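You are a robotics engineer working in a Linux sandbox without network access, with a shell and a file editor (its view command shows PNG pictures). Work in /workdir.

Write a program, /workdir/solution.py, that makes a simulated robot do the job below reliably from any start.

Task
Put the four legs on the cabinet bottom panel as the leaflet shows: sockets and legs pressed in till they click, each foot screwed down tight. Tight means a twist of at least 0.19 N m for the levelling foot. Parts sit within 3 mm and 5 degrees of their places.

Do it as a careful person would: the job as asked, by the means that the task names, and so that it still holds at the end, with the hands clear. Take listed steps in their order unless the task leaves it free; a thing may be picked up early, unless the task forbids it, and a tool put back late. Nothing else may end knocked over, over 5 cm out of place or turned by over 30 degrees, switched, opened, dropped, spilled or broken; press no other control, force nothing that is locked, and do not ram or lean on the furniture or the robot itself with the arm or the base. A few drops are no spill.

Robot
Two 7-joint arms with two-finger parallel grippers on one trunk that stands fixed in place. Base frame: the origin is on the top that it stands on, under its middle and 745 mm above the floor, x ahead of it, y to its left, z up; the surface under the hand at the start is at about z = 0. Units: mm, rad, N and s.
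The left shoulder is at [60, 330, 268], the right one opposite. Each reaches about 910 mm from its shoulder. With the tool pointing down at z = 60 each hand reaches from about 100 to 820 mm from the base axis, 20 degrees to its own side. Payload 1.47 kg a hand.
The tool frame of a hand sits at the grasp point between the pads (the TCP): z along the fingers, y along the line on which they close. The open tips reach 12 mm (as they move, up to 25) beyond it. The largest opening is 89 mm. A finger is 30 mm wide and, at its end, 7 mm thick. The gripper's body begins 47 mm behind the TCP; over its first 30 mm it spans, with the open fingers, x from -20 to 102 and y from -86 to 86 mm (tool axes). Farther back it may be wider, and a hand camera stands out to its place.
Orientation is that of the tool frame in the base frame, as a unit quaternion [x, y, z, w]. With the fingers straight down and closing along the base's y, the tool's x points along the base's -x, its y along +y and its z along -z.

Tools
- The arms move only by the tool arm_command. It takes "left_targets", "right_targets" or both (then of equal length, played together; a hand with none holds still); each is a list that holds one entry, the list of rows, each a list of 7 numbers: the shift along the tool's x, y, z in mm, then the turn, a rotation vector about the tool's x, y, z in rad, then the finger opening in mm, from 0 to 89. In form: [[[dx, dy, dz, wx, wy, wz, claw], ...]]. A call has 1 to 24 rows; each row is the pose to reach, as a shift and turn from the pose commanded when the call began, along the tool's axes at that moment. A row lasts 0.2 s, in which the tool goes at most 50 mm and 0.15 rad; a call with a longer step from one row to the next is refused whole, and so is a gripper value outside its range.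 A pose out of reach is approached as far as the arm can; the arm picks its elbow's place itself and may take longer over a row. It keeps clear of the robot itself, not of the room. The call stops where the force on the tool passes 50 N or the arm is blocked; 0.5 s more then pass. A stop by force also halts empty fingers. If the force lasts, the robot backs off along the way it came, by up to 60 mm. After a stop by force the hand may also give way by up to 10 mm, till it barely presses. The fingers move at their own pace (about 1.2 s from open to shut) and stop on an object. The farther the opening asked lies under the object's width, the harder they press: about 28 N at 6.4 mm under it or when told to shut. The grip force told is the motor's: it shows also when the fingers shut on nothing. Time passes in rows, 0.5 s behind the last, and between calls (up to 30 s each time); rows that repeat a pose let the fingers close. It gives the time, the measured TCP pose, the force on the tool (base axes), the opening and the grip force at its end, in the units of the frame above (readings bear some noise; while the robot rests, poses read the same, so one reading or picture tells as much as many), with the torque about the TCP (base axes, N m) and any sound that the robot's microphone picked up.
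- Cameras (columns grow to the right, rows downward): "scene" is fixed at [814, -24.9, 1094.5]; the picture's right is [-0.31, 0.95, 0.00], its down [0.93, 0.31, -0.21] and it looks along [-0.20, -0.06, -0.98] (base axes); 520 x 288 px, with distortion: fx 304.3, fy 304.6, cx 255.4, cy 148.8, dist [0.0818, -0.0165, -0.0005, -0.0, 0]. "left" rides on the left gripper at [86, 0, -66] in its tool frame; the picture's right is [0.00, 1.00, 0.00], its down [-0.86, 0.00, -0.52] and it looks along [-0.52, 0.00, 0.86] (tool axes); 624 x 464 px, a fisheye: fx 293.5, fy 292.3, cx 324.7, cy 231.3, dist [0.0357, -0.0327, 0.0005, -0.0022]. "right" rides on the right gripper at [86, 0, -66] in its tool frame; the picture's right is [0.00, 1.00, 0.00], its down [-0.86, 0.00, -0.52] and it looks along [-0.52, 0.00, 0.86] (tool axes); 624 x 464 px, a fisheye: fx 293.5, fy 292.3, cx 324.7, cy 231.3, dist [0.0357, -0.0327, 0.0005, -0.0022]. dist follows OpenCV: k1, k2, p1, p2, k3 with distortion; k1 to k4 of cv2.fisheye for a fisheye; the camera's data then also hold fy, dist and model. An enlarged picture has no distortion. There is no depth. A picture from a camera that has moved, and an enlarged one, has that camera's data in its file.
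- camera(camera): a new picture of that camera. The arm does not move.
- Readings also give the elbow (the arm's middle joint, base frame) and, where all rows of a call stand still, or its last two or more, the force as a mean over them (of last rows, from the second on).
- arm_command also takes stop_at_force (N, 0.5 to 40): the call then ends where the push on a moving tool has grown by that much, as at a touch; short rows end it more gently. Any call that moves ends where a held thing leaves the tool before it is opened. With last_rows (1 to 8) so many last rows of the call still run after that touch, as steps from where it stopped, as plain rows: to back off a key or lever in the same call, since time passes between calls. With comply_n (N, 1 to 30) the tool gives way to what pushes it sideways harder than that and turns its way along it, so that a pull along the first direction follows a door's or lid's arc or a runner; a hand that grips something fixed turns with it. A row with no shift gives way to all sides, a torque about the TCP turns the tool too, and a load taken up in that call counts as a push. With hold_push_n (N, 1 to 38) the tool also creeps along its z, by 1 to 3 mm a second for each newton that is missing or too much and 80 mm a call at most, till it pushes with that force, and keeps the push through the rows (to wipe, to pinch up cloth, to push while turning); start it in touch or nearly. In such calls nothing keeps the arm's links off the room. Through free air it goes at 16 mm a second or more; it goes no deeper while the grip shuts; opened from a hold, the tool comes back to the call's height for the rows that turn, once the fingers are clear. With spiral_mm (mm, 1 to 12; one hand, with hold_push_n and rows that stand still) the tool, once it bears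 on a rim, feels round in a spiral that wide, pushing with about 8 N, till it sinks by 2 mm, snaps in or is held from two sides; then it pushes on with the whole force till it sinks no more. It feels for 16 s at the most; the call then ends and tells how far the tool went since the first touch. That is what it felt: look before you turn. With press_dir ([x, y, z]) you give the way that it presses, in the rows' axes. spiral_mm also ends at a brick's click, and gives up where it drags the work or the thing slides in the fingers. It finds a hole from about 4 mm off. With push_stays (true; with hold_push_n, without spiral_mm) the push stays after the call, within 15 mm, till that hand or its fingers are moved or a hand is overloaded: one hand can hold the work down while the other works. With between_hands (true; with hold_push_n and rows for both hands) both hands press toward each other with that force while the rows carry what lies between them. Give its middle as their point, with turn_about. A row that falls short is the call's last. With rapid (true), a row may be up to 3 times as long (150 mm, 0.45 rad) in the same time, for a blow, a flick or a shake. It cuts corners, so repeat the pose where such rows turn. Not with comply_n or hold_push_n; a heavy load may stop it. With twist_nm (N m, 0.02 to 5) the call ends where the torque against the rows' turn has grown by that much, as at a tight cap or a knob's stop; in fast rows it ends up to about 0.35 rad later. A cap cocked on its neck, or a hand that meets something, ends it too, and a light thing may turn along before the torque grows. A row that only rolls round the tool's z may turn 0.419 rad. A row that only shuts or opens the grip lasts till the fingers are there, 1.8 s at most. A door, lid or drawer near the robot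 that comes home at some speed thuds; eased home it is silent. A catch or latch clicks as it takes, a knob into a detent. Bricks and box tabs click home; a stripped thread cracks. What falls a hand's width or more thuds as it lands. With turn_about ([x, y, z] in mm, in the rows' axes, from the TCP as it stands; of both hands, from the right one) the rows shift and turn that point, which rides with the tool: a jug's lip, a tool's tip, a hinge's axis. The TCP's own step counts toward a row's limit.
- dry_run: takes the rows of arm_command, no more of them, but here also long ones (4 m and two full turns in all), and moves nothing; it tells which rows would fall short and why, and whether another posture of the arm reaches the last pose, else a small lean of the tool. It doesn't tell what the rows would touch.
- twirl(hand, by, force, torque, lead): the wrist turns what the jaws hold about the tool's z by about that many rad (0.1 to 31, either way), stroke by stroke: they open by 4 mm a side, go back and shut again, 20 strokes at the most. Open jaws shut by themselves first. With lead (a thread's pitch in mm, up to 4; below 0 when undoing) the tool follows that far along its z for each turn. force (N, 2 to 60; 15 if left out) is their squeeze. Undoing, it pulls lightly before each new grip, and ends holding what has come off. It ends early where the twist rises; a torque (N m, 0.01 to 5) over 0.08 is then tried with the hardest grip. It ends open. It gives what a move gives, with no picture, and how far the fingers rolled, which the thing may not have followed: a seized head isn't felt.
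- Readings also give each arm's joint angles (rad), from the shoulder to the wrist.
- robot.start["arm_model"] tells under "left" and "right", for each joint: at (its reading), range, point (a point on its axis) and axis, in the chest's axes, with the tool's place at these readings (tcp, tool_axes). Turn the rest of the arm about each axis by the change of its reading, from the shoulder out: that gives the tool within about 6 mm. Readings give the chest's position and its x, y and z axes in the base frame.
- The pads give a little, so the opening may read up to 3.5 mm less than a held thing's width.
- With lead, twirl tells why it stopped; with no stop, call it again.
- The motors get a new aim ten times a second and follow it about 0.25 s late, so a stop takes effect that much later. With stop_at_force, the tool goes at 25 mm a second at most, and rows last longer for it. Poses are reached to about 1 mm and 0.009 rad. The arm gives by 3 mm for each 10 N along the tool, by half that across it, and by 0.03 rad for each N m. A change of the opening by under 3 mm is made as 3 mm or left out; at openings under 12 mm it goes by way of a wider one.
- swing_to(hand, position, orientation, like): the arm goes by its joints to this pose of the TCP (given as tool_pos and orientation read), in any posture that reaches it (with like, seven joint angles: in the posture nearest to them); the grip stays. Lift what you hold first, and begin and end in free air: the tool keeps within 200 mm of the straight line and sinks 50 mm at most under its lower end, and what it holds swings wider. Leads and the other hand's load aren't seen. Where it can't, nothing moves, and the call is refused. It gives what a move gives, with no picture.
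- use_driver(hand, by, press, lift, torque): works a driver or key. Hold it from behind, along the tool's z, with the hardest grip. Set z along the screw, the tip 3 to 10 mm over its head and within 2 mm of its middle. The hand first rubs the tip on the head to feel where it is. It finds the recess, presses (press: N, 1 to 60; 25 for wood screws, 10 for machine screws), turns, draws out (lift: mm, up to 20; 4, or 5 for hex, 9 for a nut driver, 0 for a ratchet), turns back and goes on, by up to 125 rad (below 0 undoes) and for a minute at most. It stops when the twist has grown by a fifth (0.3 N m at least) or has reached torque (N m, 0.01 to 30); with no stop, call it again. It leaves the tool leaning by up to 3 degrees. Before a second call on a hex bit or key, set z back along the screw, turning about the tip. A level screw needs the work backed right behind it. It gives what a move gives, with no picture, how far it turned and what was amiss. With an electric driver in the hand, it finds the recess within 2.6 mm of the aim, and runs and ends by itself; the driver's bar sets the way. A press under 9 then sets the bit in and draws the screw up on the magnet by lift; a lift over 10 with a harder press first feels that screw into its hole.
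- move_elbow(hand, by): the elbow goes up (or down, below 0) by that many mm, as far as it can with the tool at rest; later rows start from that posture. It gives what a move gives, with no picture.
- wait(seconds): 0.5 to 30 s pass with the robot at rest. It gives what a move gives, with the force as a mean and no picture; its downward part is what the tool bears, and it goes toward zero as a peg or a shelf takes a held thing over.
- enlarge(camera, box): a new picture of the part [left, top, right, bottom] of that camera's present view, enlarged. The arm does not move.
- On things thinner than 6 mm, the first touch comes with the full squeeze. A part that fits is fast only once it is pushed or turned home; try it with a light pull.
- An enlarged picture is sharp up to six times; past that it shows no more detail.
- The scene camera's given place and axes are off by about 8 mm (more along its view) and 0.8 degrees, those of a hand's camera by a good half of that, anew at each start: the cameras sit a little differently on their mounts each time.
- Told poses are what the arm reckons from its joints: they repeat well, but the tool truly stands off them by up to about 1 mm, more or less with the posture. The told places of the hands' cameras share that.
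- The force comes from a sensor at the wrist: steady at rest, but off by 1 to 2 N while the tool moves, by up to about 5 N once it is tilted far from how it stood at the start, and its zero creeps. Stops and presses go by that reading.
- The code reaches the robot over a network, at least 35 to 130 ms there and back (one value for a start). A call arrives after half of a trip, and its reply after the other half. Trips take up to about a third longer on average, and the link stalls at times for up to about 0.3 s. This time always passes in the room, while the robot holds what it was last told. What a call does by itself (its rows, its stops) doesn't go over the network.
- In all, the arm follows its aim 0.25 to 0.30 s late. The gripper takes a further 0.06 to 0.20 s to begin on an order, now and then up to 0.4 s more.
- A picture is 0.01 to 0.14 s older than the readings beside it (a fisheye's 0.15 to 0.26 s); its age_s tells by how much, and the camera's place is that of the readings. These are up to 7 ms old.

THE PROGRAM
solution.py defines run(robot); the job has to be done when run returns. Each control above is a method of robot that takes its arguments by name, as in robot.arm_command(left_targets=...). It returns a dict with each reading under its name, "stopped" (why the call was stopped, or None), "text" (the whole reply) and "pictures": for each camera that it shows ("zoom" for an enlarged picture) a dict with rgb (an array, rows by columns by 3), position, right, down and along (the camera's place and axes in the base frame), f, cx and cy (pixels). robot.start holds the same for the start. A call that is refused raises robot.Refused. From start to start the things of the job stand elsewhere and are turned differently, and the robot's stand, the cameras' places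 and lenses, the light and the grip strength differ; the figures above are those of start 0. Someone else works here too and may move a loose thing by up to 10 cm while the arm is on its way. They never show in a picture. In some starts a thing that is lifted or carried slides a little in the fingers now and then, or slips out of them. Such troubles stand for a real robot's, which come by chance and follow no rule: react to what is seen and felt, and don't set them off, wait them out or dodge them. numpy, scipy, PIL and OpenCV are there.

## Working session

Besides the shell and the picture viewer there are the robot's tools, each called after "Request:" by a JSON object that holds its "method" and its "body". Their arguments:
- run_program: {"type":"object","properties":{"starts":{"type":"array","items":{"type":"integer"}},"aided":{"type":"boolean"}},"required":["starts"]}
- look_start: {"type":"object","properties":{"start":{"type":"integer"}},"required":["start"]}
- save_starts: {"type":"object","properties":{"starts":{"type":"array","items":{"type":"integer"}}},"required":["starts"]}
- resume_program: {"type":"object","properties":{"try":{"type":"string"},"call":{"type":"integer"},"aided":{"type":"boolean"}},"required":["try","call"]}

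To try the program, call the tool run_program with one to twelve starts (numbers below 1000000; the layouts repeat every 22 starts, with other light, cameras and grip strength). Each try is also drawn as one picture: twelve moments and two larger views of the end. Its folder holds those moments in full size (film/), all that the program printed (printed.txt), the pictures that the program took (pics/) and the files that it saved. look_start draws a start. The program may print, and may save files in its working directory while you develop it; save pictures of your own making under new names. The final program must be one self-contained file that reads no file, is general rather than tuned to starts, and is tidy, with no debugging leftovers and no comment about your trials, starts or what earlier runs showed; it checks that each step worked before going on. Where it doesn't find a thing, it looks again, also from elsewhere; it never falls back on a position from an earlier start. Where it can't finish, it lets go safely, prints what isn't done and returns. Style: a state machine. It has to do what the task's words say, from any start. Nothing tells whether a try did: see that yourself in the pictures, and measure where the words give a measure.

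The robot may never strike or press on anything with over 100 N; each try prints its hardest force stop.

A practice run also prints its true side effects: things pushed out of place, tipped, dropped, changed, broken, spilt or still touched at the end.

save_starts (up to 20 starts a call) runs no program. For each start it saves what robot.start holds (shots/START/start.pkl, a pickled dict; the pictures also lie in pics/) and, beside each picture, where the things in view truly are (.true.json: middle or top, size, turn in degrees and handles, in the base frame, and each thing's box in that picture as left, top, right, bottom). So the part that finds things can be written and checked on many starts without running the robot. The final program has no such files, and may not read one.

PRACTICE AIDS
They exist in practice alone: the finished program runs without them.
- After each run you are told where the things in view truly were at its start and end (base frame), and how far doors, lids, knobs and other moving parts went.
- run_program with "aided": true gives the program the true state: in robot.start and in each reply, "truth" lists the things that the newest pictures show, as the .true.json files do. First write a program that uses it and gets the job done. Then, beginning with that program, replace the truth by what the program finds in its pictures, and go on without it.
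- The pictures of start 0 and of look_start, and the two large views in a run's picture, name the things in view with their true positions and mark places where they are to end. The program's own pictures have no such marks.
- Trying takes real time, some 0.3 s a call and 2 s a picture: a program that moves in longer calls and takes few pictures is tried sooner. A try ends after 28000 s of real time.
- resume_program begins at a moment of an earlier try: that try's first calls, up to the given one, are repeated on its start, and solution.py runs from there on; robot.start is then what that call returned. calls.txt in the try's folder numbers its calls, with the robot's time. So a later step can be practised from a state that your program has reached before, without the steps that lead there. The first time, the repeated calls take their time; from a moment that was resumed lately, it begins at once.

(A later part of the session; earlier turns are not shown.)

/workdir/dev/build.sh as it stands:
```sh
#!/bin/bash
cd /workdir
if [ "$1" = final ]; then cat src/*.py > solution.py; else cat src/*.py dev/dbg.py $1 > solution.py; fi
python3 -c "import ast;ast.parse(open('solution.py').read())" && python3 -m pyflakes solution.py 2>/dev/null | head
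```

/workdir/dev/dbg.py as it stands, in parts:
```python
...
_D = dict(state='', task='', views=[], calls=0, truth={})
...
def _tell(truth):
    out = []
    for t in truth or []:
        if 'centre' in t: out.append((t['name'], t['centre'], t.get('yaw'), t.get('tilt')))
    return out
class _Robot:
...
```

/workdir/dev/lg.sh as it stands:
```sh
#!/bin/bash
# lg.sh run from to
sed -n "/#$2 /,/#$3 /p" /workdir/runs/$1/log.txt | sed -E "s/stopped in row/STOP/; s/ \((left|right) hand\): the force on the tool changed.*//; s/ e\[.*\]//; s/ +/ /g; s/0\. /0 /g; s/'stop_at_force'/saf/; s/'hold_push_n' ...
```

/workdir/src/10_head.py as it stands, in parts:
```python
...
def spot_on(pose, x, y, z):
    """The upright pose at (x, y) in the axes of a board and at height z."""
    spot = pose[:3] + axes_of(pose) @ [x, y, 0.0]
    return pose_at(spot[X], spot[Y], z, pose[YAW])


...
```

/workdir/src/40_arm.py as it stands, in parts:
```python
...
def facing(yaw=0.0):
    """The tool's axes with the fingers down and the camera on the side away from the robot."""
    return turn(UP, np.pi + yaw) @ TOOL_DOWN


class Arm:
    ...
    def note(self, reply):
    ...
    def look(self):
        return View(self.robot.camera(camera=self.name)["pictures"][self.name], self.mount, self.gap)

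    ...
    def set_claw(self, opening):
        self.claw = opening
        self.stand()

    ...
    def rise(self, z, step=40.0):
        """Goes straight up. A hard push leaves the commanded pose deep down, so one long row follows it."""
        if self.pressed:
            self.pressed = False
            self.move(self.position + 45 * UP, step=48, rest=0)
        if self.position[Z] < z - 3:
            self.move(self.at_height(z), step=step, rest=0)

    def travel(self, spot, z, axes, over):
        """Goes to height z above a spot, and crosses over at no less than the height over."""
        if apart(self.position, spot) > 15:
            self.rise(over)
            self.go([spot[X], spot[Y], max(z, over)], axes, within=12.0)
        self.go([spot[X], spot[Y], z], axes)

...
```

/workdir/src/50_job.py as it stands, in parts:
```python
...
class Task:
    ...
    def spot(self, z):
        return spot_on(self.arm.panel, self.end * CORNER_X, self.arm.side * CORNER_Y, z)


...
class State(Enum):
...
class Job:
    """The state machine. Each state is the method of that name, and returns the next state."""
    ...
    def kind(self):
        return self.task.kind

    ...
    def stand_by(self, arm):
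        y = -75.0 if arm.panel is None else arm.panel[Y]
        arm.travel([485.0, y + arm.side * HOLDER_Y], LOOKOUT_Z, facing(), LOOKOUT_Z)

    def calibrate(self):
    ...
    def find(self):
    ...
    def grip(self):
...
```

```bash
cd /workdir && dev/lg.sh 050_start50 440 462 170; echo ------; dev/lg.sh 050_start50 526 545 170; echo -----;  dev/lg.sh 050_start48 404 424 170
```

```text
 #440 631.1 r n2 [ 0 0 0 0 0 0 68.] -> [564.0, -244.9, 149.4] tilt[ 2 -2] F[0.1, 1.0, 0.1] T[-0.16, 0.01, -0.01] g68.4 j7 0.16 
 #441 look 76 right [('leg socket', [565.0, -245.0, 27.0], 90.0, 0), ('cabinet leg', [565.0, -245.0, 79.0], 90.0, 0), ('levelling foot', [565.0, -245.0, 129.0], 114.0, 0)
 off centre -0.19
 locate ['FOOT'] [ 564.48 -245.45 149.81] [0 0 0.] moved [-0.29 -0 -0.44] share 0.84
 #442 632.4 r n2 [ 0 0 0 0 0 0 60.] -> [563.9, -244.9, 149.3] tilt[ 2 -2] F[0.2, 1.1, 0.2] T[-0.17, 0.04, -0.01] g60.4 j7 0.17 
 #443 633.4 r n2 [ 0 0 0 0 0 0 57.] -> [563.9, -244.9, 149.2] tilt[ 2 -2] F[0.2, 1.0, 0.3] T[-0.15, 0.03, -0.01] g57.2 j7 0.17 
 #444 634.8 r n2 [0 0 0 0 0 0 0.] -> [564.0, -244.4, 149.8] tilt[ 2 -2] F[0.4, 1.1, 0.7] T[-0.15, 0.06, -0.01] g55.6 j7 0.17 
 #445 635.6 r n1 [0 0 0 0 0 0.05 0 ] -> [564.0, -244.4, 149.7] tilt[ 4 -2] F[0.0, 1.0, 0.5] T[-0.15, -0.01, 0.1] g55.6 j7 0.21 
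 #446 636.5 r n1 [0 0 0 0 0 0.05 0 ] -> [564.0, -244.4, 149.7] tilt[ 4 -2] F[0.4, 1.0, 0.5] T[-0.14, 0.04, 0.15] g55.6 j7 0.26 
 #447 637.3 r n1 [0 0 0 0 0 0.05 0 ] -> [563.9, -244.7, 149.3] tilt[2 0] F[-0.2, 0.6, 0.3] T[-0.1, -0.03, -0.01] g55.6 j7 0.31 HEARD pop
 #448 638.7 r n2 [ 0 0 0 0 0 0 75.3] -> [563.9, -244.6, 149.3] tilt[ 2 -2] F[-0.1, 0.9, 0.2] T[-0.14, -0.02, -0.01] g75.2 j7 0.31 HEARD snap
 #449 639.7 r n2 [ 0.07 0.06 -32.95 0 0 0 75.3 ] -> [564.5, -244.6, 182.8] tilt[4 0] F[0.1, 1.1, 0.2] T[-0.17, 0.01, -0.01] g75.2 j7 0.31 
TIGHTEN the far right foot
 #450 641.0 r n1 [ 0 0 0 0 0 -0.15 68. ] -> [564.5, -244.6, 182.6] tilt[4 0] F[0.1, 0.9, -0.1] T[-0.12, 0.01, -0.02] g68.4 j7 0.16 
 #451 642.0 r n2 [ 0.25 0.09 2.35 0 0 0 68. ] -> [564.5, -244.5, 180.1] tilt[4 0] F[0.1, 0.9, 0.1] T[-0.13, 0.01, -0.01] g68.0 j7 0.16 
 #452 644.2 r n8 [-0.12 -0 30.85 0 0 0 68. ] {saf: 3} -> [564.5, -244.7, 149.1] tilt[2 0] F[0.2, 0.7, 0.1] T[-0.11, 0.02, -0.01] g68.0 j7 0.16 
 #453 645.2 r n2 [ 0 0 0 0 0 0 68.] -> [564.7, -244.7, 149.6] tilt[4 0] F[0.2, 0.7, 0.4] T[-0.11, 0.03, -0.01] g68.0 j7 0.16 
 #454 look 77 right [('leg socket', [565.0, -245.0, 27.0], 90.0, 0), ('cabinet leg', [565.0, -245.0, 79.0], 88.0, 0), ('levelling foot', [565.0, -245.0, 129.0], 106.0, 0)
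 off centre -0.17
 locate ['FOOT'] [ 564.47 -245.42 149.46] [0 0 0.] moved [-0.3 0.02 -0.79] share 0.82
 #455 646.7 r n2 [ 0 0 0 0 0 0 60.] -> [564.7, -244.7, 149.5] tilt[4 0] F[0.3, 0.8, 0.5] T[-0.12, 0.04, -0.01] g60.0 j7 0.16 
 #456 647.7 r n2 [ 0 0 0 0 0 0 57.] -> [564.6, -244.7, 149.4] tilt[4 0] F[0.2, 0.7, 0.2] T[-0.1, 0.04, -0.01] g57.2 j7 0.16 
 #457 649.1 r n2 [0 0 0 0 0 0 0.] -> [564.7, -244.6, 149.8] tilt[4 0] F[0.3, 1.0, 0.5] T[-0.13, 0.04, -0.03] g55.2 j7 0.16 
 #458 649.9 r n1 [0 0 0 0 0 0.05 0 ] -> [564.7, -244.6, 149.8] tilt[4 0] F[0.3, 0.7, 0.4] T[-0.15, 0.03, 0.19] g55.2 j7 0.20 
 #459 650.7 r n1 [0 0 0 0 0 0.05 0 ] -> [564.7, -244.6, 149.7] tilt[4 0] F[0.2, 0.6, 0.5] T[-0.11, 0.02, 0.23] g55.2 j7 0.25 
 #460 651.5 r n1 [0 0 0 0 0 0.05 0 ] -> [564.6, -244.6, 149.7] tilt[4 0] F[0.4, 0.7, 0.5] T[-0.14, 0.05, 0.26] g55.2 j7 0.30 
 #461 652.9 r n2 [ 0 0 0 0 0 0 75.3] -> [564.6, -244.6, 149.6] tilt[4 0] F[0.2, 1.0, 0.1] T[-0.15, 0.03, -0.01] g74.8 j7 0.31 
 #462 653.9 r n2 [ 0.13 -0.01 -32.65 0 0 0 75.3 ] -> [564.6, -244.5, 182.3] tilt[6 0] F[0.0, 1.0, 0.0] T[-0.15, 0.0, -0.01] g74.8 j7 0.31 
------
 #526 754.5 r n1 [0 0 0 0 0 0.05 0 ] -> [404.7, -244.5, 148.8] tilt[ 6 -2] F[0.2, 0.9, 0.4] T[-0.19, 0.02, 0.02] g55.2 j7 0.26 
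 #527 755.3 r n1 [0 0 0 0 0 0.05 0 ] -> [404.7, -244.5, 148.7] tilt[ 6 -2] F[0.4, 0.9, 0.0] T[-0.17, 0.05, 0.01] g55.2 j7 0.30 
 #528 756.1 r n1 [0 0 0 0 0 0.05 0 ] -> [404.7, -244.5, 148.7] tilt[ 6 -2] F[0.0, 1.4, -0.1] T[-0.2, 0.0, 0.01] g55.2 j7 0.35 
 #529 756.9 r n1 [0 0 0 0 0 0.05 0 ] -> [404.7, -244.6, 148.7] tilt[ 6 -3] F[0.4, 1.1, 0.3] T[-0.17, 0.07, 0.01] g55.2 j7 0.40 
 #530 757.7 r n1 [0 0 0 0 0 0.05 0 ] -> [404.7, -244.5, 148.6] tilt[ 6 -3] F[0.1, 1.2, -0.1] T[-0.23, 0.01, 0.02] g55.2 j7 0.45 
 #531 758.5 r n1 [0 0 0 0 0 0.05 0 ] -> [404.7, -244.6, 148.6] tilt[ 4 -3] F[0.2, 0.9, 0.2] T[-0.19, 0.02, 0.02] g55.2 j7 0.49 
 #532 759.3 r n1 [0 0 0 0 0 0.05 0 ] -> [404.6, -244.8, 148.2] tilt[ 4 -1] F[0.1, 1.1, 0.0] T[-0.17, 0.02, -0.02] g55.2 j7 0.55 HEARD pop
 #533 760.9 r n2 [ 0 0 0 0 0 0 75.3] -> [404.5, -244.7, 148.6] tilt[ 4 -1] F[0.2, 1.1, 0.3] T[-0.18, 0.02, -0.02] g75.6 j7 0.54 HEARD snap
 #534 761.9 r n2 [ 0.13 -0.02 -33.65 0 0 0 75.3 ] -> [403.6, -245.0, 182.5] tilt[ 6 -1] F[0.1, 1.0, -0.3] T[-0.16, 0.01, -0.02] g75.6 j7 0.54 
TIGHTEN the near right foot
 #535 763.2 r n1 [ 0 0 0 0 0 -0.35 68. ] -> [403.8, -244.9, 182.8] tilt[6 0] F[0.3, 1.1, 0.2] T[-0.18, 0.03, -0.02] g67.6 j7 0.20 
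 #536 764.2 r n2 [ 0.01 -0.91 2.55 0 -0.01 0 68. ] -> [404.0, -243.8, 179.5] tilt[-4 2] F[0.2, 1.1, 0.0] T[-0.18, 0.02, -0.02] g67.6 j7 0.20 
 #537 766.4 r n8 [ 0.12 0.06 30.25 0 0 0 68. ] {saf: 3} -> [404.3, -244.1, 149.6] tilt[-4 2] F[0.1, 0.9, 0.1] T[-0.15, 0.02, -0.02] g67.6 j7 0.21 
 #538 767.4 r n2 [ 0 0 0 0 0 0 68.] -> [404.3, -244.1, 149.6] tilt[-4 2] F[0.3, 1.1, -0.1] T[-0.18, 0.04, -0.01] g67.6 j7 0.21 
 #539 look 87 right [('leg socket', [405.0, -245.0, 27.0], 90.0, 0), ('cabinet leg', [405.0, -245.0, 79.0], 90.0, 0), ('levelling foot', [405.0, -245.0, 129.0], 124.0, 0)
 off centre 0.74
 locate ['FOOT'] [ 404.24 -245.37 149.77] [0 0 0.] moved [ 0.41 -0.23 -0.48] share 0.74
 #540 768.9 r n4 [-0.04 0.59 0 0 0 0 68. ] -> [404.3, -244.8, 149.2] tilt[-4 2] F[0.2, 1.1, 0.1] T[-0.16, 0.02, -0.02] g67.6 j7 0.20 
 #541 look 88 right [('leg socket', [405.0, -245.0, 27.0], 90.0, 0), ('cabinet leg', [405.0, -245.0, 79.0], 90.0, 0), ('levelling foot', [405.0, -245.0, 129.0], 124.0, 0)
 off centre -0.22
 locate ['FOOT'] [ 404.32 -245.56 149.7 ] [0 0 0.] moved [ 0.49 -0.43 -0.55] share 0.79
 #542 770.4 r n4 [ 0.01 -0.18 0 0 0 0 68. ] -> [404.3, -244.0, 149.4] tilt[-4 2] F[0.1, 1.0, 0.0] T[-0.16, 0.01, -0.02] g67.6 j7 0.21 
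 #543 look 89 right [('leg socket', [405.0, -245.0, 27.0], 90.0, 0), ('cabinet leg', [405.0, -245.0, 79.0], 90.0, 0), ('levelling foot', [405.0, -245.0, 129.0], 124.0, 0)
 off centre 0.63
 locate ['FOOT'] [ 404.37 -245.65 149.82] [0 0 0.] moved [ 0.54 -0.51 -0.43] share 0.72
 #544 771.9 r n4 [ 0.03 0.51 0 0 0 0 68. ] -> [404.2, -245.0, 149.4] tilt[-4 2] F[0.3, 0.9, -0.1] T[-0.14, 0.03, -0.02] g67.6 j7 0.20 
 #545 look 90 right [('leg socket', [405.0, -245.0, 27.0], 90.0, 0), ('cabinet leg', [405.0, -245.0, 79.0], 90.0, 0), ('levelling foot', [405.0, -245.0, 129.0], 124.0, 0)
-----
 #404 look 73 right [('leg socket', [565.0, -245.0, 27.0], 90.0, 0), ('cabinet leg', [565.0, -245.0, 79.0], 90.0, 0), ('levelling foot', [564.0, -245.0, 194.0], 90.0, 1)]
 held moved [ 0.65 -1.17 0.23] [0 0 0.] share 0.70
 locate ['LEG'] [ 563.43 -246.44 131. ] [0.03 0 0 ] moved [-0.04 -0.3 0 ] share 0.62
ALIGN the far right foot
 #405 562.1 r n2 [-1.08 -0.18 34.33 0 0 0 0 ] -> [562.5, -246.0, 180.7] tilt[0 2] F[-0.1, 0.0, 0.0] T[-0.01, -0.04, 0.01] g55.9 j7 0.14 
 #406 563.5 r n4 [ 0.32 -0.54 -0.07 0 0 0 0 ] -> [563.1, -244.9, 180.7] tilt[0 2] F[-0.1, 0.4, -0.1] T[-0.06, -0.04, 0.01] g55.9 j7 0.14 
 #407 565.0 r n4 [-0.28 0.56 -0.07 0 0 0 0 ] -> [562.5, -245.9, 180.4] tilt[0 2] F[-0.1, 0.2, 0.1] T[-0.03, -0.03, 0.0] g55.9 j7 0.14 
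 #408 look 74 right [('leg socket', [565.0, -245.0, 27.0], 90.0, 0), ('cabinet leg', [565.0, -245.0, 79.0], 90.0, 0), ('levelling foot', [563.0, -245.0, 159.0], 90.0, 1)]
 locate ['FLANGE'] [ 563.24 -245.68 46. ] [0.03 0 0 ] moved [-0.19 0.76 0 ] share 1.00
 held moved [-1.27 0.02 -1.05] [0 1.23 0 ] share 0.72
ALIGN the far right foot
 #409 566.1 r n2 [ 1.56 -0.42 -1.43 0 0.02 0 0 ] -> [563.5, -245.3, 182.1] tilt[20 2] F[-0.2, 0.0, -0.1] T[0.0, -0.05, 0.0] g55.9 j7 0.14 
 #410 567.5 r n4 [0.55 0.18 0.28 0 0 0 0 ] -> [564.5, -245.9, 182.1] tilt[20 2] F[0.2, 0.4, -0.3] T[-0.06, 0.02, 0.0] g55.9 j7 0.14 
 #411 look 75 right [('leg socket', [565.0, -245.0, 27.0], 90.0, 0), ('cabinet leg', [565.0, -245.0, 79.0], 90.0, 0), ('levelling foot', [565.0, -245.0, 160.0], 90.0, 2)]
 locate ['FLANGE'] [ 563.33 -245.99 46. ] [0.03 0 0 ] moved [-0.1 0.45 0 ] share 1.00
 held moved [ 0.31 -0.2 -0.07] [0 0 0.] share 0.73
SET_FOOT the far right foot
 #412 570.1 r n12 [-0.35 0.03 17.45 0 0 0 0 ] {saf: 2.5} -> [564.3, -245.6, 171.5] tilt[18 2] F[-0.7, 0.1, 0.9] T[-0.03, -0.03, 0.01] g55.9 j7 0.14 STOP 9
 #413 571.2 r n5 [-0.12 0.01 6.85 0 0 0 0 ] {saf: 2.5} -> [564.2, -245.6, 171.4] tilt[18 2] F[-0.9, 0.3, 0.7] T[-0.06, -0.03, 0.01] g55.9 j7 0.14 STOP 3
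 #414 572.4 r n5 [-0.12 0.01 6.75 0 0 0 0 ] {saf: 2.5} -> [564.1, -245.6, 171.2] tilt[18 2] F[-0.7, 0.4, 0.8] T[-0.07, -0.02, 0.01] g55.9 j7 0.14 STOP 3
SETBACK its stud doesn't go in
RECOVER the far right foot
 #415 573.6 r n3 [ 0.79 -0.09 -43.79 0 0 0 0 ] -> [565.1, -245.2, 215.1] tilt[20 2] F[0.0, 0.3, -0.2] T[-0.05, 0.0, -0.01] g55.9 j7 0.14 
AIM the far right foot
 #416 look 76 right [('leg socket', [565.0, -245.0, 27.0], 90.0, 0), ('cabinet leg', [565.0, -245.0, 79.0], 90.0, 0), ('levelling foot', [566.0, -245.0, 194.0], 90.0, 2)]
 held moved [ 0.08 -0.21 0.14] [0 0 0.] share 0.71
 locate ['LEG'] [ 563.61 -246.32 131. ] [0.03 0 0 ] moved [0.17 0.12 0 ] share 0.59
ALIGN the far right foot
 #417 574.9 r n2 [-1.92 -0.18 33.31 0 0 0 0 ] -> [563.7, -245.4, 181.9] tilt[20 2] F[-0.1, 0.3, 0.1] T[-0.04, -0.01, 0.01] g55.9 j7 0.14 
 #418 look 77 right [('leg socket', [565.0, -245.0, 27.0], 90.0, 0), ('cabinet leg', [565.0, -245.0, 79.0], 90.0, 0), ('levelling foot', [564.0, -245.0, 160.0], 90.0, 2)]
 locate ['FLANGE'] [ 563.35 -245.49 46. ] [0.03 0 0 ] moved [-0.26 0.83 0 ] share 1.00
 held moved [-0.5 0.44 -0.29] [0 0 0.] share 0.72
SET_FOOT the far right foot
 #419 578.3 r n12 [-0.34 0.03 17.1 0 0 0 0 ] {saf: 2.5} -> [563.7, -245.5, 164.7] tilt[18 2] F[-0.8, -0.4, -0.2] T[-0.05, -0.03, 0.0] g55.9 j7 0.14 STOP 12
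 #420 look 78 right [('leg socket', [565.0, -245.0, 27.0], 90.0, 0), ('cabinet leg', [565.0, -245.0, 79.0], 90.0, 0), ('levelling foot', [565.0, -245.0, 143.0], 90.0, 1)]
 locate ['FLANGE'] [ 563.33 -245.73 46. ] [0.03 0 0 ] moved [-0.27 0.59 0 ] share 1.00
 #421 579.8 r n2 [ 0 0 0 0 0 0 75.3] -> [563.9, -245.3, 164.8] tilt[18 2] F[-0.1, 0.4, 0.4] T[-0.06, -0.03, 0.0] g75.1 j7 0.14 
 #422 580.7 r n1 [ 0.62 -0.07 -34.44 0 0 0 75.3 ] -> [563.5, -244.9, 199.7] tilt[20 2] F[-0.1, 0.3, 0.1] T[-0.04, -0.02, 0.0] g75.1 j7 0.15 
SCREW the far right foot
 #423 582.7 r n7 [ 0 0 0 0 0 -2.5 38. ] -> [563.8, -245.2, 199.2] tilt[20 2] F[-0.2, 0.4, 0.1] T[-0.07, -0.04, 0.0] g38.4 j7 -2.33 
 #424 584.1 r n4 [ 0.06 -0.29 1.45 0 0 0 38. ] -> [563.6, -245.0, 198.1] tilt[20 2] F[0.0, 0.4, 0.5] T[-0.06, -0.01, 0.0] g38.4 j7 -2.33 
```

```bash
cd /workdir && grep -l "GIVE_UP" runs/0[345]*/log.txt; grep -H "held moved\|thud\|left the" runs/0[345]*/printed.txt | cut -c1-200; grep -H "left the\|thud" runs/0[345]*/log.txt | cut -c1-330
```

```text
runs/032_start24/log.txt
runs/032_start25/log.txt
runs/033_start27/log.txt
runs/033_start28/log.txt
runs/033_start29/log.txt
runs/033_start30/log.txt
runs/033_start31/log.txt
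runs/040_start32/log.txt
runs/040_start34/log.txt
runs/040_start35/log.txt
runs/040_start36/log.txt
runs/040_start37/log.txt
runs/041_start39/log.txt
runs/041_start41/log.txt
runs/041_start45/log.txt
runs/032_start24/printed.txt:heard thud aim the near right socket # 165
runs/032_start25/printed.txt:heard thud aim the near right socket # 155
runs/033_start31/printed.txt:heard thud aim the far left socket # 63
runs/033_start31/printed.txt:At the far left socket: stopped in row 5 (left hand): the held thing left the tool; the commanded pose is now the measured one
runs/040_start32/printed.txt:held moved the near left socket # 97 [ 1.06 -0.23  0.79] [-8.35  3.14  0.  ] 0.87
runs/040_start32/printed.txt:held moved the far right leg # 211 [ 0.73 -0.52 -3.69] [0. 0. 0.] 0.68
runs/040_start32/printed.txt:heard thud give_up the far left foot # 302
runs/040_start35/printed.txt:At the near right foot: stopped in row 1 (right hand): the held thing left the tool; the commanded pose is now the measured one
runs/040_start36/printed.txt:At the far left foot: stopped in row 1 (left hand): the held thing left the tool; the commanded pose is now the measured one
runs/040_start37/printed.txt:At the far left foot: stopped in row 1 (left hand): the held thing left the tool; the commanded pose is now the measured one
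runs/041_start41/printed.txt:At the far right foot: stopped in row 2 (right hand): the held thing left the tool; the commanded pose is now the measured one
runs/041_start42/printed.txt:held moved the far left leg # 161 [ 1.58  0.55 -3.35] [0. 0. 0.] 0.72
runs/041_start45/printed.txt:At the near right foot: stopped in row 1 (right hand): the held thing left the tool; the commanded pose is now the measured one
runs/041_start45/printed.txt:At the near right foot: stopped in row 1 (right hand): the held thing left the tool; the commanded pose is now the measured one
runs/041_start45/printed.txt:At the near right foot: stopped in row 1 (right hand): the held thing left the tool; the commanded pose is now the measured one
runs/041_start45/printed.txt:At the near right foot: stopped in row 1 (right hand): the held thing left the tool; the commanded pose is now the measured one
runs/050_start47/printed.txt:held moved the near right socket # 138 [-0.43 -0.8   0.34] [-7.47  0.    0.  ] 0.8
runs/050_start52/printed.txt:held moved the near left socket # 89 [-0.61  0.16  0.29] [6.93 0.   0.  ] 0.84
runs/050_start54/printed.txt:held moved the near left socket # 87 [ 0.42 -0.31  0.49] [-6.65  0.    0.  ] 0.79
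runs/032_start24/log.txt:  #165 247.7 r n4 [-0.42 89.26  1.12  0.    0.    0.    0.  ]  -> [485.5, -226.1, 299.9] tilt[ 6 12] F[-0.2, 0.3, -0.1] T[-0.06, -0.03, 0.0] g43.5 j7 0.30  HEARD thud
runs/032_start25/log.txt:  #155 218.9 r n6 [  -0.84 -190.19    3.84   -0.01    0.     -0.01    0.  ]  -> [486.2, -34.1, 299.2] tilt[6 4] F[0.4, 0.0, -0.1] T[-0.01, 0.06, 0.0] g42.2 j7 0.59  HEARD thud
runs/033_start31/log.txt:  #63 72.0 l n5 [-16.61 141.28  -1.77   0.    -0.01  -0.02   0.  ]  -> [566.1, 95.0, 171.0] tilt[4 0] F[0.2, -0.1, 0.0] T[0.01, 0.03, 0.02] g31.6 j7 0.46 stopped in row 5 (left hand): the held thing left the tool; the commanded pose is now the measured one HEARD thud
runs/033_start31/log.txt:SETBACK stopped in row 5 (left hand): the held thing left the tool; the commanded pose is now the measured one
runs/040_start32/log.txt:  #302 429.9 l n2 [ 0.  0.  0.  0.  0.  0. 76.]  -> [567.9, 95.8, 215.2] tilt[2 0] F[0.1, 0.1, 0.1] T[-0.02, -0.01, -0.01] g75.6 j7 0.47 e[192 284 531]  HEARD thud
runs/040_start35/log.txt:  #557 791.6 r n1 [ 0.    0.    0.    0.    0.    0.05 54.  ]  -> [405.1, -144.5, 149.1] tilt[ 2 -2] F[1.1, 0.0, -0.2] T[-0.04, 0.15, -0.01] g54.8 j7 0.51 e[  62 -317  565] stopped in row 1 (right hand): the held thing left the tool; the commanded pose is now the measured one 
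runs/040_start35/log.txt:SETBACK stopped in row 1 (right hand): the held thing left the tool; the commanded pose is now the measured one
runs/040_start36/log.txt:  #297 399.4 l n1 [ 0.    0.    0.    0.    0.    0.05 54.  ]  -> [564.2, 43.8, 148.9] tilt[-6  2] F[0.4, -0.7, 0.1] T[0.0, 0.04, 0.0] g54.7 j7 0.52 e[218 258 510] stopped in row 1 (left hand): the held thing left the tool; the commanded pose is now the measured one 
runs/040_start36/log.txt:SETBACK stopped in row 1 (left hand): the held thing left the tool; the commanded pose is now the measured one
runs/040_start37/log.txt:  #302 422.0 l n1 [ 0.    0.    0.    0.    0.    0.05 54.  ]  -> [563.5, 94.0, 148.7] tilt[4 0] F[0.0, 0.0, -0.2] T[0.0, 0.0, 0.0] g63.9 j7 0.43 e[204 277 523] stopped in row 1 (left hand): the held thing left the tool; the commanded pose is now the measured one 
runs/040_start37/log.txt:SETBACK stopped in row 1 (left hand): the held thing left the tool; the commanded pose is now the measured one
runs/041_start41/log.txt:  #444 620.7 r n2 [ 0.  0.  0.  0.  0.  0. 54.]  -> [565.9, -295.0, 148.7] tilt[2 4] F[0.0, -0.2, -0.4] T[0.01, 0.0, 0.03] g55.2 j7 0.06 e[ 172 -321  543] stopped in row 2 (right hand): the held thing left the tool; the commanded pose is now the measured one 
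runs/041_start41/log.txt:SETBACK stopped in row 2 (right hand): the held thing left the tool; the commanded pose is now the measured one
runs/041_start45/log.txt:  #591 867.6 r n2 [ 0.5  -0.83  3.3   0.    0.    0.   38.  ]  -> [405.0, -347.1, 184.4] tilt[-3 -3] F[0.4, -0.2, 0.6] T[0.07, 0.05, 0.0] g37.9 j7 -2.20 e[   2 -383  554] stopped in row 1 (right hand): the held thing left the tool; the commanded pose is now the measured one 
runs/041_start45/log.txt:SETBACK stopped in row 1 (right hand): the held thing left the tool; the commanded pose is now the measured one
runs/041_start45/log.txt:  #614 895.7 r n2 [ 0.7  -0.49  2.7   0.    0.    0.   38.  ]  -> [405.0, -347.0, 183.1] tilt[-4  2] F[0.0, 0.6, 4.2] T[0.19, 0.06, 0.02] g33.2 j7 -2.20 e[   3 -380  556] stopped in row 1 (right hand): the held thing left the tool; the commanded pose is now the measured one 
runs/041_start45/log.txt:SETBACK stopped in row 1 (right hand): the held thing left the tool; the commanded pose is now the measured one
runs/041_start45/log.txt:  #624 907.5 r n2 [ 0.11 -1.74  1.7   0.    0.    0.   38.  ]  -> [404.3, -347.0, 182.7] tilt[-4  2] F[-0.4, 0.0, 2.7] T[0.1, 0.08, 0.0] g37.7 j7 -2.21 e[   3 -380  556] stopped in row 1 (right hand): the held thing left the tool; the commanded pose is now the measured one 
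runs/041_start45/log.txt:SETBACK stopped in row 1 (right hand): the held thing left the tool; the commanded pose is now the measured one
runs/041_start45/log.txt:  #812 1151.4 r n2 [0. 0. 0. 0. 0. 0. 0.]  -> [404.6, -347.4, 148.7] tilt[-6 -2] F[-0.1, -0.6, -0.1] T[0.11, 0.01, -0.01] g55.2 j7 -0.04 e[  21 -333  563] stopped in row 1 (right hand): the held thing left the tool; the commanded pose is now the measured one 
runs/041_start45/log.txt:SETBACK stopped in row 1 (right hand): the held thing left the tool; the commanded pose is now the measured one
```

```bash
cd /workdir && dev/lg.sh 033_start31 56 70 220; echo; dev/lg.sh 032_start24 150 170 200; echo;  dev/lg.sh 032_start25 146 158 200; cat runs/033_start31/printed.txt; ls runs/033_start31/pics | tail -5
```

```text
 #56 63.4 l n3 [ 0.15 0.57 40.7 0 0.01 0.01 76. ] -> [585.2, 235.9, 84.0] tilt[ 4 -4] F[-0.2, 0.0, 0.3] T[0.0, -0.03, 0.02] g76.0 j7 0.15 
 #57 65.6 l n8 [-0.13 -0.12 31. 0 0 0 76. ] {saf: 6} -> [585.5, 236.0, 53.6] tilt[ 4 -4] F[0.1, 0.1, 0.1] T[-0.02, 0.01, 0.03] g76.0 j7 0.15 
 #58 look 16 left [('leg socket', [585.0, 235.0, 31.0], 89.0, 0)]
 locate ['SOCKET'] [584.68 235.16 50 ] [-1.08 0 0 ] moved [-0.42 -0.59 0 ] share 0.86
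 #59 67.7 l n2 [0 0 0 0 0 0 0.] -> [585.6, 236.0, 53.7] tilt[8 4] F[0.1, 0.0, 0.2] T[-0.02, 0.02, 0.02] g42.8 j7 0.15 
 #60 look 17 left [('leg socket', [585.0, 236.0, 31.0], 89.0, 0)]
 #61 69.1 l n4 [ 0.24 -0.12 -30 0 0 0 0 ] -> [585.6, 235.6, 84.1] tilt[8 4] F[-0.1, 0.1, -0.7] T[0.0, -0.01, 0.01] g42.8 j7 0.15 
AIM the far left socket
 #62 70.3 l n3 [ 0.68 -0.35 -85.9 0 0 0 0 ] -> [585.4, 236.3, 168.9] tilt[6 4] F[0.1, 0.1, -0.6] T[-0.03, 0.01, 0.02] g42.8 j7 0.15 
 #63 72.0 l n5 [-16.61 141.28 -1.77 0 -0.01 -0.02 0 ] -> [566.1, 95.0, 171.0] tilt[4 0] F[0.2, -0.1, 0.0] T[0.01, 0.03, 0.02] g31.6 j7 0.46 STOP 5 (left hand): the held thing left the tool; the commanded pose is now the 
SETBACK STOP 5 (left hand): the held thing left the tool; the commanded pose is now the measured one
RECOVER the far left socket
GIVE_UP the far left socket
 #64 look 18 left [('leg socket', [564.0, 92.0, 38.0], 122.0, 1)]
 #65 74.2 l n2 [ 0 0 0 0 0 0 76.] -> [566.4, 95.5, 170.8] tilt[4 0] F[0.0, 0.3, -0.4] T[-0.03, -0.01, 0.03] g75.6 j7 0.46 
 #66 75.6 l n4 [ 0.52 0 -129.2 0 0 0 76. ] -> [565.2, 95.1, 299.7] tilt[6 0] F[0.4, 0.0, -0.2] T[-0.01, 0.05, 0.02] g75.6 j7 0.45 
 #67 look 19 left [('leg socket', [564.0, 92.0, 38.0], 122.0, 0)]
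PARK the far left socket
 #68 77.6 l n6 [ -80.2 -180.15 -0.78 0 -0.01 0 76. ] -> [485.4, 275.9, 301.1] tilt[0 2] F[0.3, 0.1, 0.0] T[-0.01, 0.04, 0.01] g75.6 j7 0.14 

 #150 215.5 r n9 [-179.72 -220.89 0.22 0 0 -0.01 0 ] -> [400.2, -249.0, 169.8] tilt[-6 0] F[0.3, -0.4, -0.2] T[0.06, 0.04, 0.0] g42.8 j7 0.45 
 #151 216.5 r n2 [ 0.01 0.09 39.8 0 0.01 0 0 ] -> [399.7, -249.5, 130.3] tilt[ 4 -2] F[-0.3, 0.2, 0.0] T[-0.03, -0.05, 0.0] g42.8 j7 0.43 
 #152 look 41 right [('leg socket', [401.0, -249.0, 108.0], 90.0, 0)]
 locate ['HOLE_PAIR'] [ 399.69 -247.09 18. ] [-0.48 0 0 ] moved [-0.28 2. 0 ] share 1.00
 #153 217.8 r n3 [-0.3 -2.54 63.19 0 -0.01 0.02 0 ] -> [400.0, -247.8, 67.1] tilt[-8 2] F[-0.2, 0.0, 0.2] T[-0.01, -0.03, 0.0] g42.8 j7 0.33 
 #154 218.8 r n2 [-0.36 -0.71 0 0 0 0 0 ] -> [399.4, -246.4, 66.9] tilt[-8 2] F[0.2, 0.1, -0.2] T[-0.01, 0.02, 0.0] g42.8 j7 0.33 
 #155 219.8 r n2 [ 0.25 0.68 -0.2 0 0 0 0 ] -> [399.4, -246.5, 66.8] tilt[-8 2] F[0.3, 0.0, -0.4] T[0.0, 0.05, -0.01] g42.8 j7 0.33 
 #156 look 42 right [('leg socket', [400.0, -247.0, 44.0], 90.0, 0)]
PRESS_SOCKET the near right socket
 #157 221.9 r n10 [ 0.16 0.04 19.7 0 0 0 0 ] {saf: 4} -> [400.0, -247.1, 57.6] tilt[-8 0] F[0.2, 0.4, -1.3] T[-0.07, -0.02, -0.03] g42.8 j7 0.30 STOP 7
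 #158 239.1 r n8 [0 0 0 0 0 0 0.] {push: 30, 'spiral_mm': 3} -> [395.8, -248.3, 51.1] tilt[-8 -2] F[-4.5, -0.5, 6.6] T[-0.16, 0.11, 0.17] g42.8 j7 0.30 
SETBACK it didn't click
RECOVER the near right socket
 #159 240.6 r n4 [ -0.63 0.16 -78.9 0 0 0 0 ] -> [395.3, -249.0, 127.3] tilt[-8 -8] F[-0.6, 0.7, -8.7] T[-0.2, -0.05, 0.09] g42.8 j7 0.42 
AIM the near right socket
 #160 241.6 r n2 [ 4.36 -1.91 -2.75 0.01 0.01 -0.01 0 ] -> [399.4, -248.0, 130.1] tilt[ 0 -2] F[-1.6, -2.3, -8.9] T[-0.31, 0.07, 0.1] g42.8 j7 0.41 
 #161 look 43 right [('leg socket', [400.0, -248.0, 109.0], 90.0, 1)]
 locate ['HOLE_PAIR'] [ 396.96 -245.54 18. ] [-0.83 0 0 ] moved [-2.74 1.55 0 ] share 0.10
 #162 243.5 r n5 [ 0 0.34 -169.9 0 0 0 0 ] -> [399.1, -249.0, 300.0] tilt[ 2 -4] F[-0.1, 0.7, -10.9] T[-0.35, 0.04, 0.07] g45.2 j7 0.45 
 #163 245.1 r n5 [ 85.9 -112.14 -0.28 0 0 0 0 ] -> [485.6, -137.6, 301.3] tilt[2 2] F[-1.9, -4.0, -6.1] T[-0.41, 0.09, 0.04] g45.2 j7 0.44 
 #164 look 44 right [('leg socket', [486.0, -139.0, 273.0], 91.0, 16)]
 boards [(array([224.52, 159.43, 27.25, -0 ]), 0.41), (array([350.09, 174.1 , 17.96, -0.01]), 0.34), (array([514.1 , -97.08, 33.41, 0.1 ]), 0.32)]
 #165 247.7 r n4 [-0.42 89.26 1.12 0 0 0 0 ] -> [485.5, -226.1, 299.9] tilt[ 6 12] F[-0.2, 0.3, -0.1] T[-0.06, -0.03, 0.0] g43.5 j7 0.30 HEARD thud
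 #166 look 45 right [('leg socket', [486.0, -226.0, 269.0], 90.0, 11)]
 boards [(array([532.66, -46.35, 17.83, 0.07]), 1.0), (array([523.04, 84.42, 17.68, 0.07]), 0.47), (array([419.74, -53.71, 18.04, 0.06]), 0.4)]
AIM the near right socket
 #167 250.4 r n5 [-21.09 -2.75 129.82 -0.01 -0.01 -0.08 0 ] -> [464.8, -222.6, 169.9] tilt[-2 -8] F[-0.1, 0.2, -0.1] T[-0.04, -0.02, 0.0] g43.5 j7 0.24 
 #168 251.4 r n2 [ 0.56 -1.18 39.89 0.01 0 0 0 ] -> [464.9, -221.8, 130.6] tilt[-6 4] F[0.0, 0.0, -0.3] T[0.0, 0.0, 0.0] g43.5 j7 0.19 
 #169 look 46 right [('leg socket', [465.0, -222.0, 99.0], 94.0, 11)]
 locate ['HOLE_PAIR'] [ 466. -221.68 18. ] [3.92 0 0 ] moved [0.8 0.03 0 ] share 1.00
 #170 252.8 r n3 [ 1.43 0.23 63.49 0 0 0.01 0 ] -> [466.7, -221.4, 68.5] tilt[-4 2] F[0.1, -0.3, 2.8] T[0.02, -0.02, -0.01] g43.1 j7 0.10 

 #146 206.7 r n8 [0 0 0 0 0 0 0.] {push: 30, 'spiral_mm': 3} -> [403.2, -243.5, 50.5] tilt[8 4] F[3.5, -1.0, 6.4] T[0.02, -0.03, 0.14] g42.9 j7 0.26 
SETBACK it didn't click
RECOVER the near right socket
 #147 208.2 r n4 [ 0.64 -0.32 -79.5 0 0 0 0 ] -> [399.3, -243.8, 125.3] tilt[ -2 -10] F[0.4, -0.3, -10.0] T[-0.38, 0.09, -0.04] g42.9 j7 0.37 
AIM the near right socket
 #148 209.2 r n2 [ 4.93 -0.56 -4.72 0.01 0 0.01 0 ] -> [403.9, -243.6, 130.3] tilt[-4 6] F[-0.7, -2.3, -9.1] T[-0.49, 0.12, -0.05] g43.2 j7 0.34 
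 #149 look 41 right [('leg socket', [404.0, -243.0, 108.0], 91.0, 2)]
 locate ['HOLE_PAIR'] [ 410.34 -237.58 18. ] [1.3 0 0 ] moved [6.1 5.59 0 ] share 0.15
 #150 211.1 r n5 [ -0.68 -1.02 -169.7 0 0 0 0 ] -> [403.1, -243.8, 299.9] tilt[-4 8] F[0.7, 0.4, -10.8] T[-0.37, 0.16, 0.06] g45.4 j7 0.38 
 #151 212.7 r n5 [ 82.78 -109.56 0.45 -0.01 0 0.01 0 ] -> [486.0, -133.7, 299.1] tilt[-2 4] F[-1.4, -2.8, -7.4] T[-0.37, 0.15, 0.1] g45.1 j7 0.44 
 #152 look 42 right [('leg socket', [484.0, -136.0, 269.0], 91.0, 23)]
 boards [(array([242.92, 165.7 , 21.56, 0.01]), 0.4), (array([414.89, 162.98, 25.74, -0.59]), 0.35), (array([ 509.01, -119.51, 32.79, 0.12]), 0.33)]
 #153 215.3 r n4 [-0.64 89.88 -1.26 0 0 0 0 ] -> [484.7, -223.8, 302.7] tilt[0 6] F[-0.1, 0.0, -9.5] T[-0.12, 0.09, 0.16] g44.8 j7 0.29 
 #154 look 43 right [('leg socket', [483.0, -226.0, 271.0], 91.0, 24)]
 boards [(array([ 498.45, -203.36, 20.35, 0.14]), 0.33), (array([258.47, 78.18, 22.35, 0.02]), 0.21), (array([473.76, -67.46, 13.47, 0.17]), 0.12)]
 #155 218.9 r n6 [ -0.84 -190.19 3.84 -0.01 0 -0.01 0 ] -> [486.2, -34.1, 299.2] tilt[6 4] F[0.4, 0.0, -0.1] T[-0.01, 0.06, 0.0] g42.2 j7 0.59 HEARD thud
 #156 look 44 right [('leg socket', [484.0, -36.0, 263.0], 82.0, 20)]
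 boards [(array([527.43, -53.44, 42.64, -0.34]), 0.37), (array([554.61, 65.67, 15.27, -0.34]), 0.37), (array([561.12, 195.28, 30.86, 0.12]), 0.25)]
SETBACK a board isn't to be seen
RECOVER the near right socket
AIM the near right socket
 #157 222.2 r n8 [-81.47 210.08 127.87 0 -0.01 0 0 ] -> [404.2, -244.2, 172.0] tilt[-4 -4] F[0.5, 0.1, -0.2] T[-0.01, 0.07, 0.0] g42.2 j7 0.37 
 #158 223.4 r n3 [ 0.21 -1.19 42. 0 0 0 0 ] -> [404.1, -243.6, 129.8] tilt[-6 -4] F[0.4, 0.0, -0.4] T[0.0, 0.07, 0.0] g42.2 j7 0.35 
heard thud aim the far left socket # 63
  in aim # 63
At the far left socket: stopped in row 5 (left hand): the held thing left the tool; the commanded pose is now the measured one
Not done: the far left socket, the near left socket, the far right socket, the near right socket, the far left leg, the near left leg, the far right leg, the near right leg, the far left foot, the near left foot, the far right foot, the near right foot
calls 68 looks 20
071_left.png
075_left.json
075_left.png
079_left.json
079_left.png
```

```bash
cd /workdir && cat > /tmp/x.py <<'EOF'

def run(robot):
    robot=_Robot(robot); job=Job(robot); _D['job']=job
    rng=np.random.default_rng(int(abs(robot.start['left_tool_pos'][0])*10))
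    job.calibrate()
    for task in job.tasks:
        if task.arm is not job.arm: job.stand_by(job.arm)
        job.task=task; arm=task.arm; kind=task.kind
        try:
            if job.find() is not State.GRIP: continue
            job.grip()
            goal=task.spot(0)[:3]; z=max(kind.aim_z,170.); arm.rise(z); goal[Z]=z
            shift=arm.axes.T@(goal-arm.position); n=int(np.ceil(np.linalg.norm(shift)/40)); k=rng.integers(0,n)
            rows=[[*map(float,shift*min(1,(i+1)/n)),0.,0.,0.,0. if i<k else kind.width+8] for i in range(n+2)]
            r=robot.arm_command(**{arm.name+'_targets':[rows]}); arm.note(r); arm.claw=89.
            _D['state']='stray'
            job.hold=None
            arm.travel(spot_on(arm.panel,0,arm.side*240,0),300.,facing(),300.); arm.look()
            print(task,k,n,[t for t in _tell(_D['reply'].get('truth')) if kind.name in t[0].split()[-1] and np.sign(t[1][1]-arm.panel[Y])==arm.side])
        except Setback as e:
            print(task,e); arm.set_claw(89.); arm.rise(250)
    for arm in job.arms:
        for dy in (100,240,380):
            arm.travel(spot_on(arm.panel,0,arm.side*dy,0),300.,facing(),300.); arm.look()
        job.stand_by(arm)
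EOF
dev/build.sh /tmp/x.py
```

```text
(no output)
```

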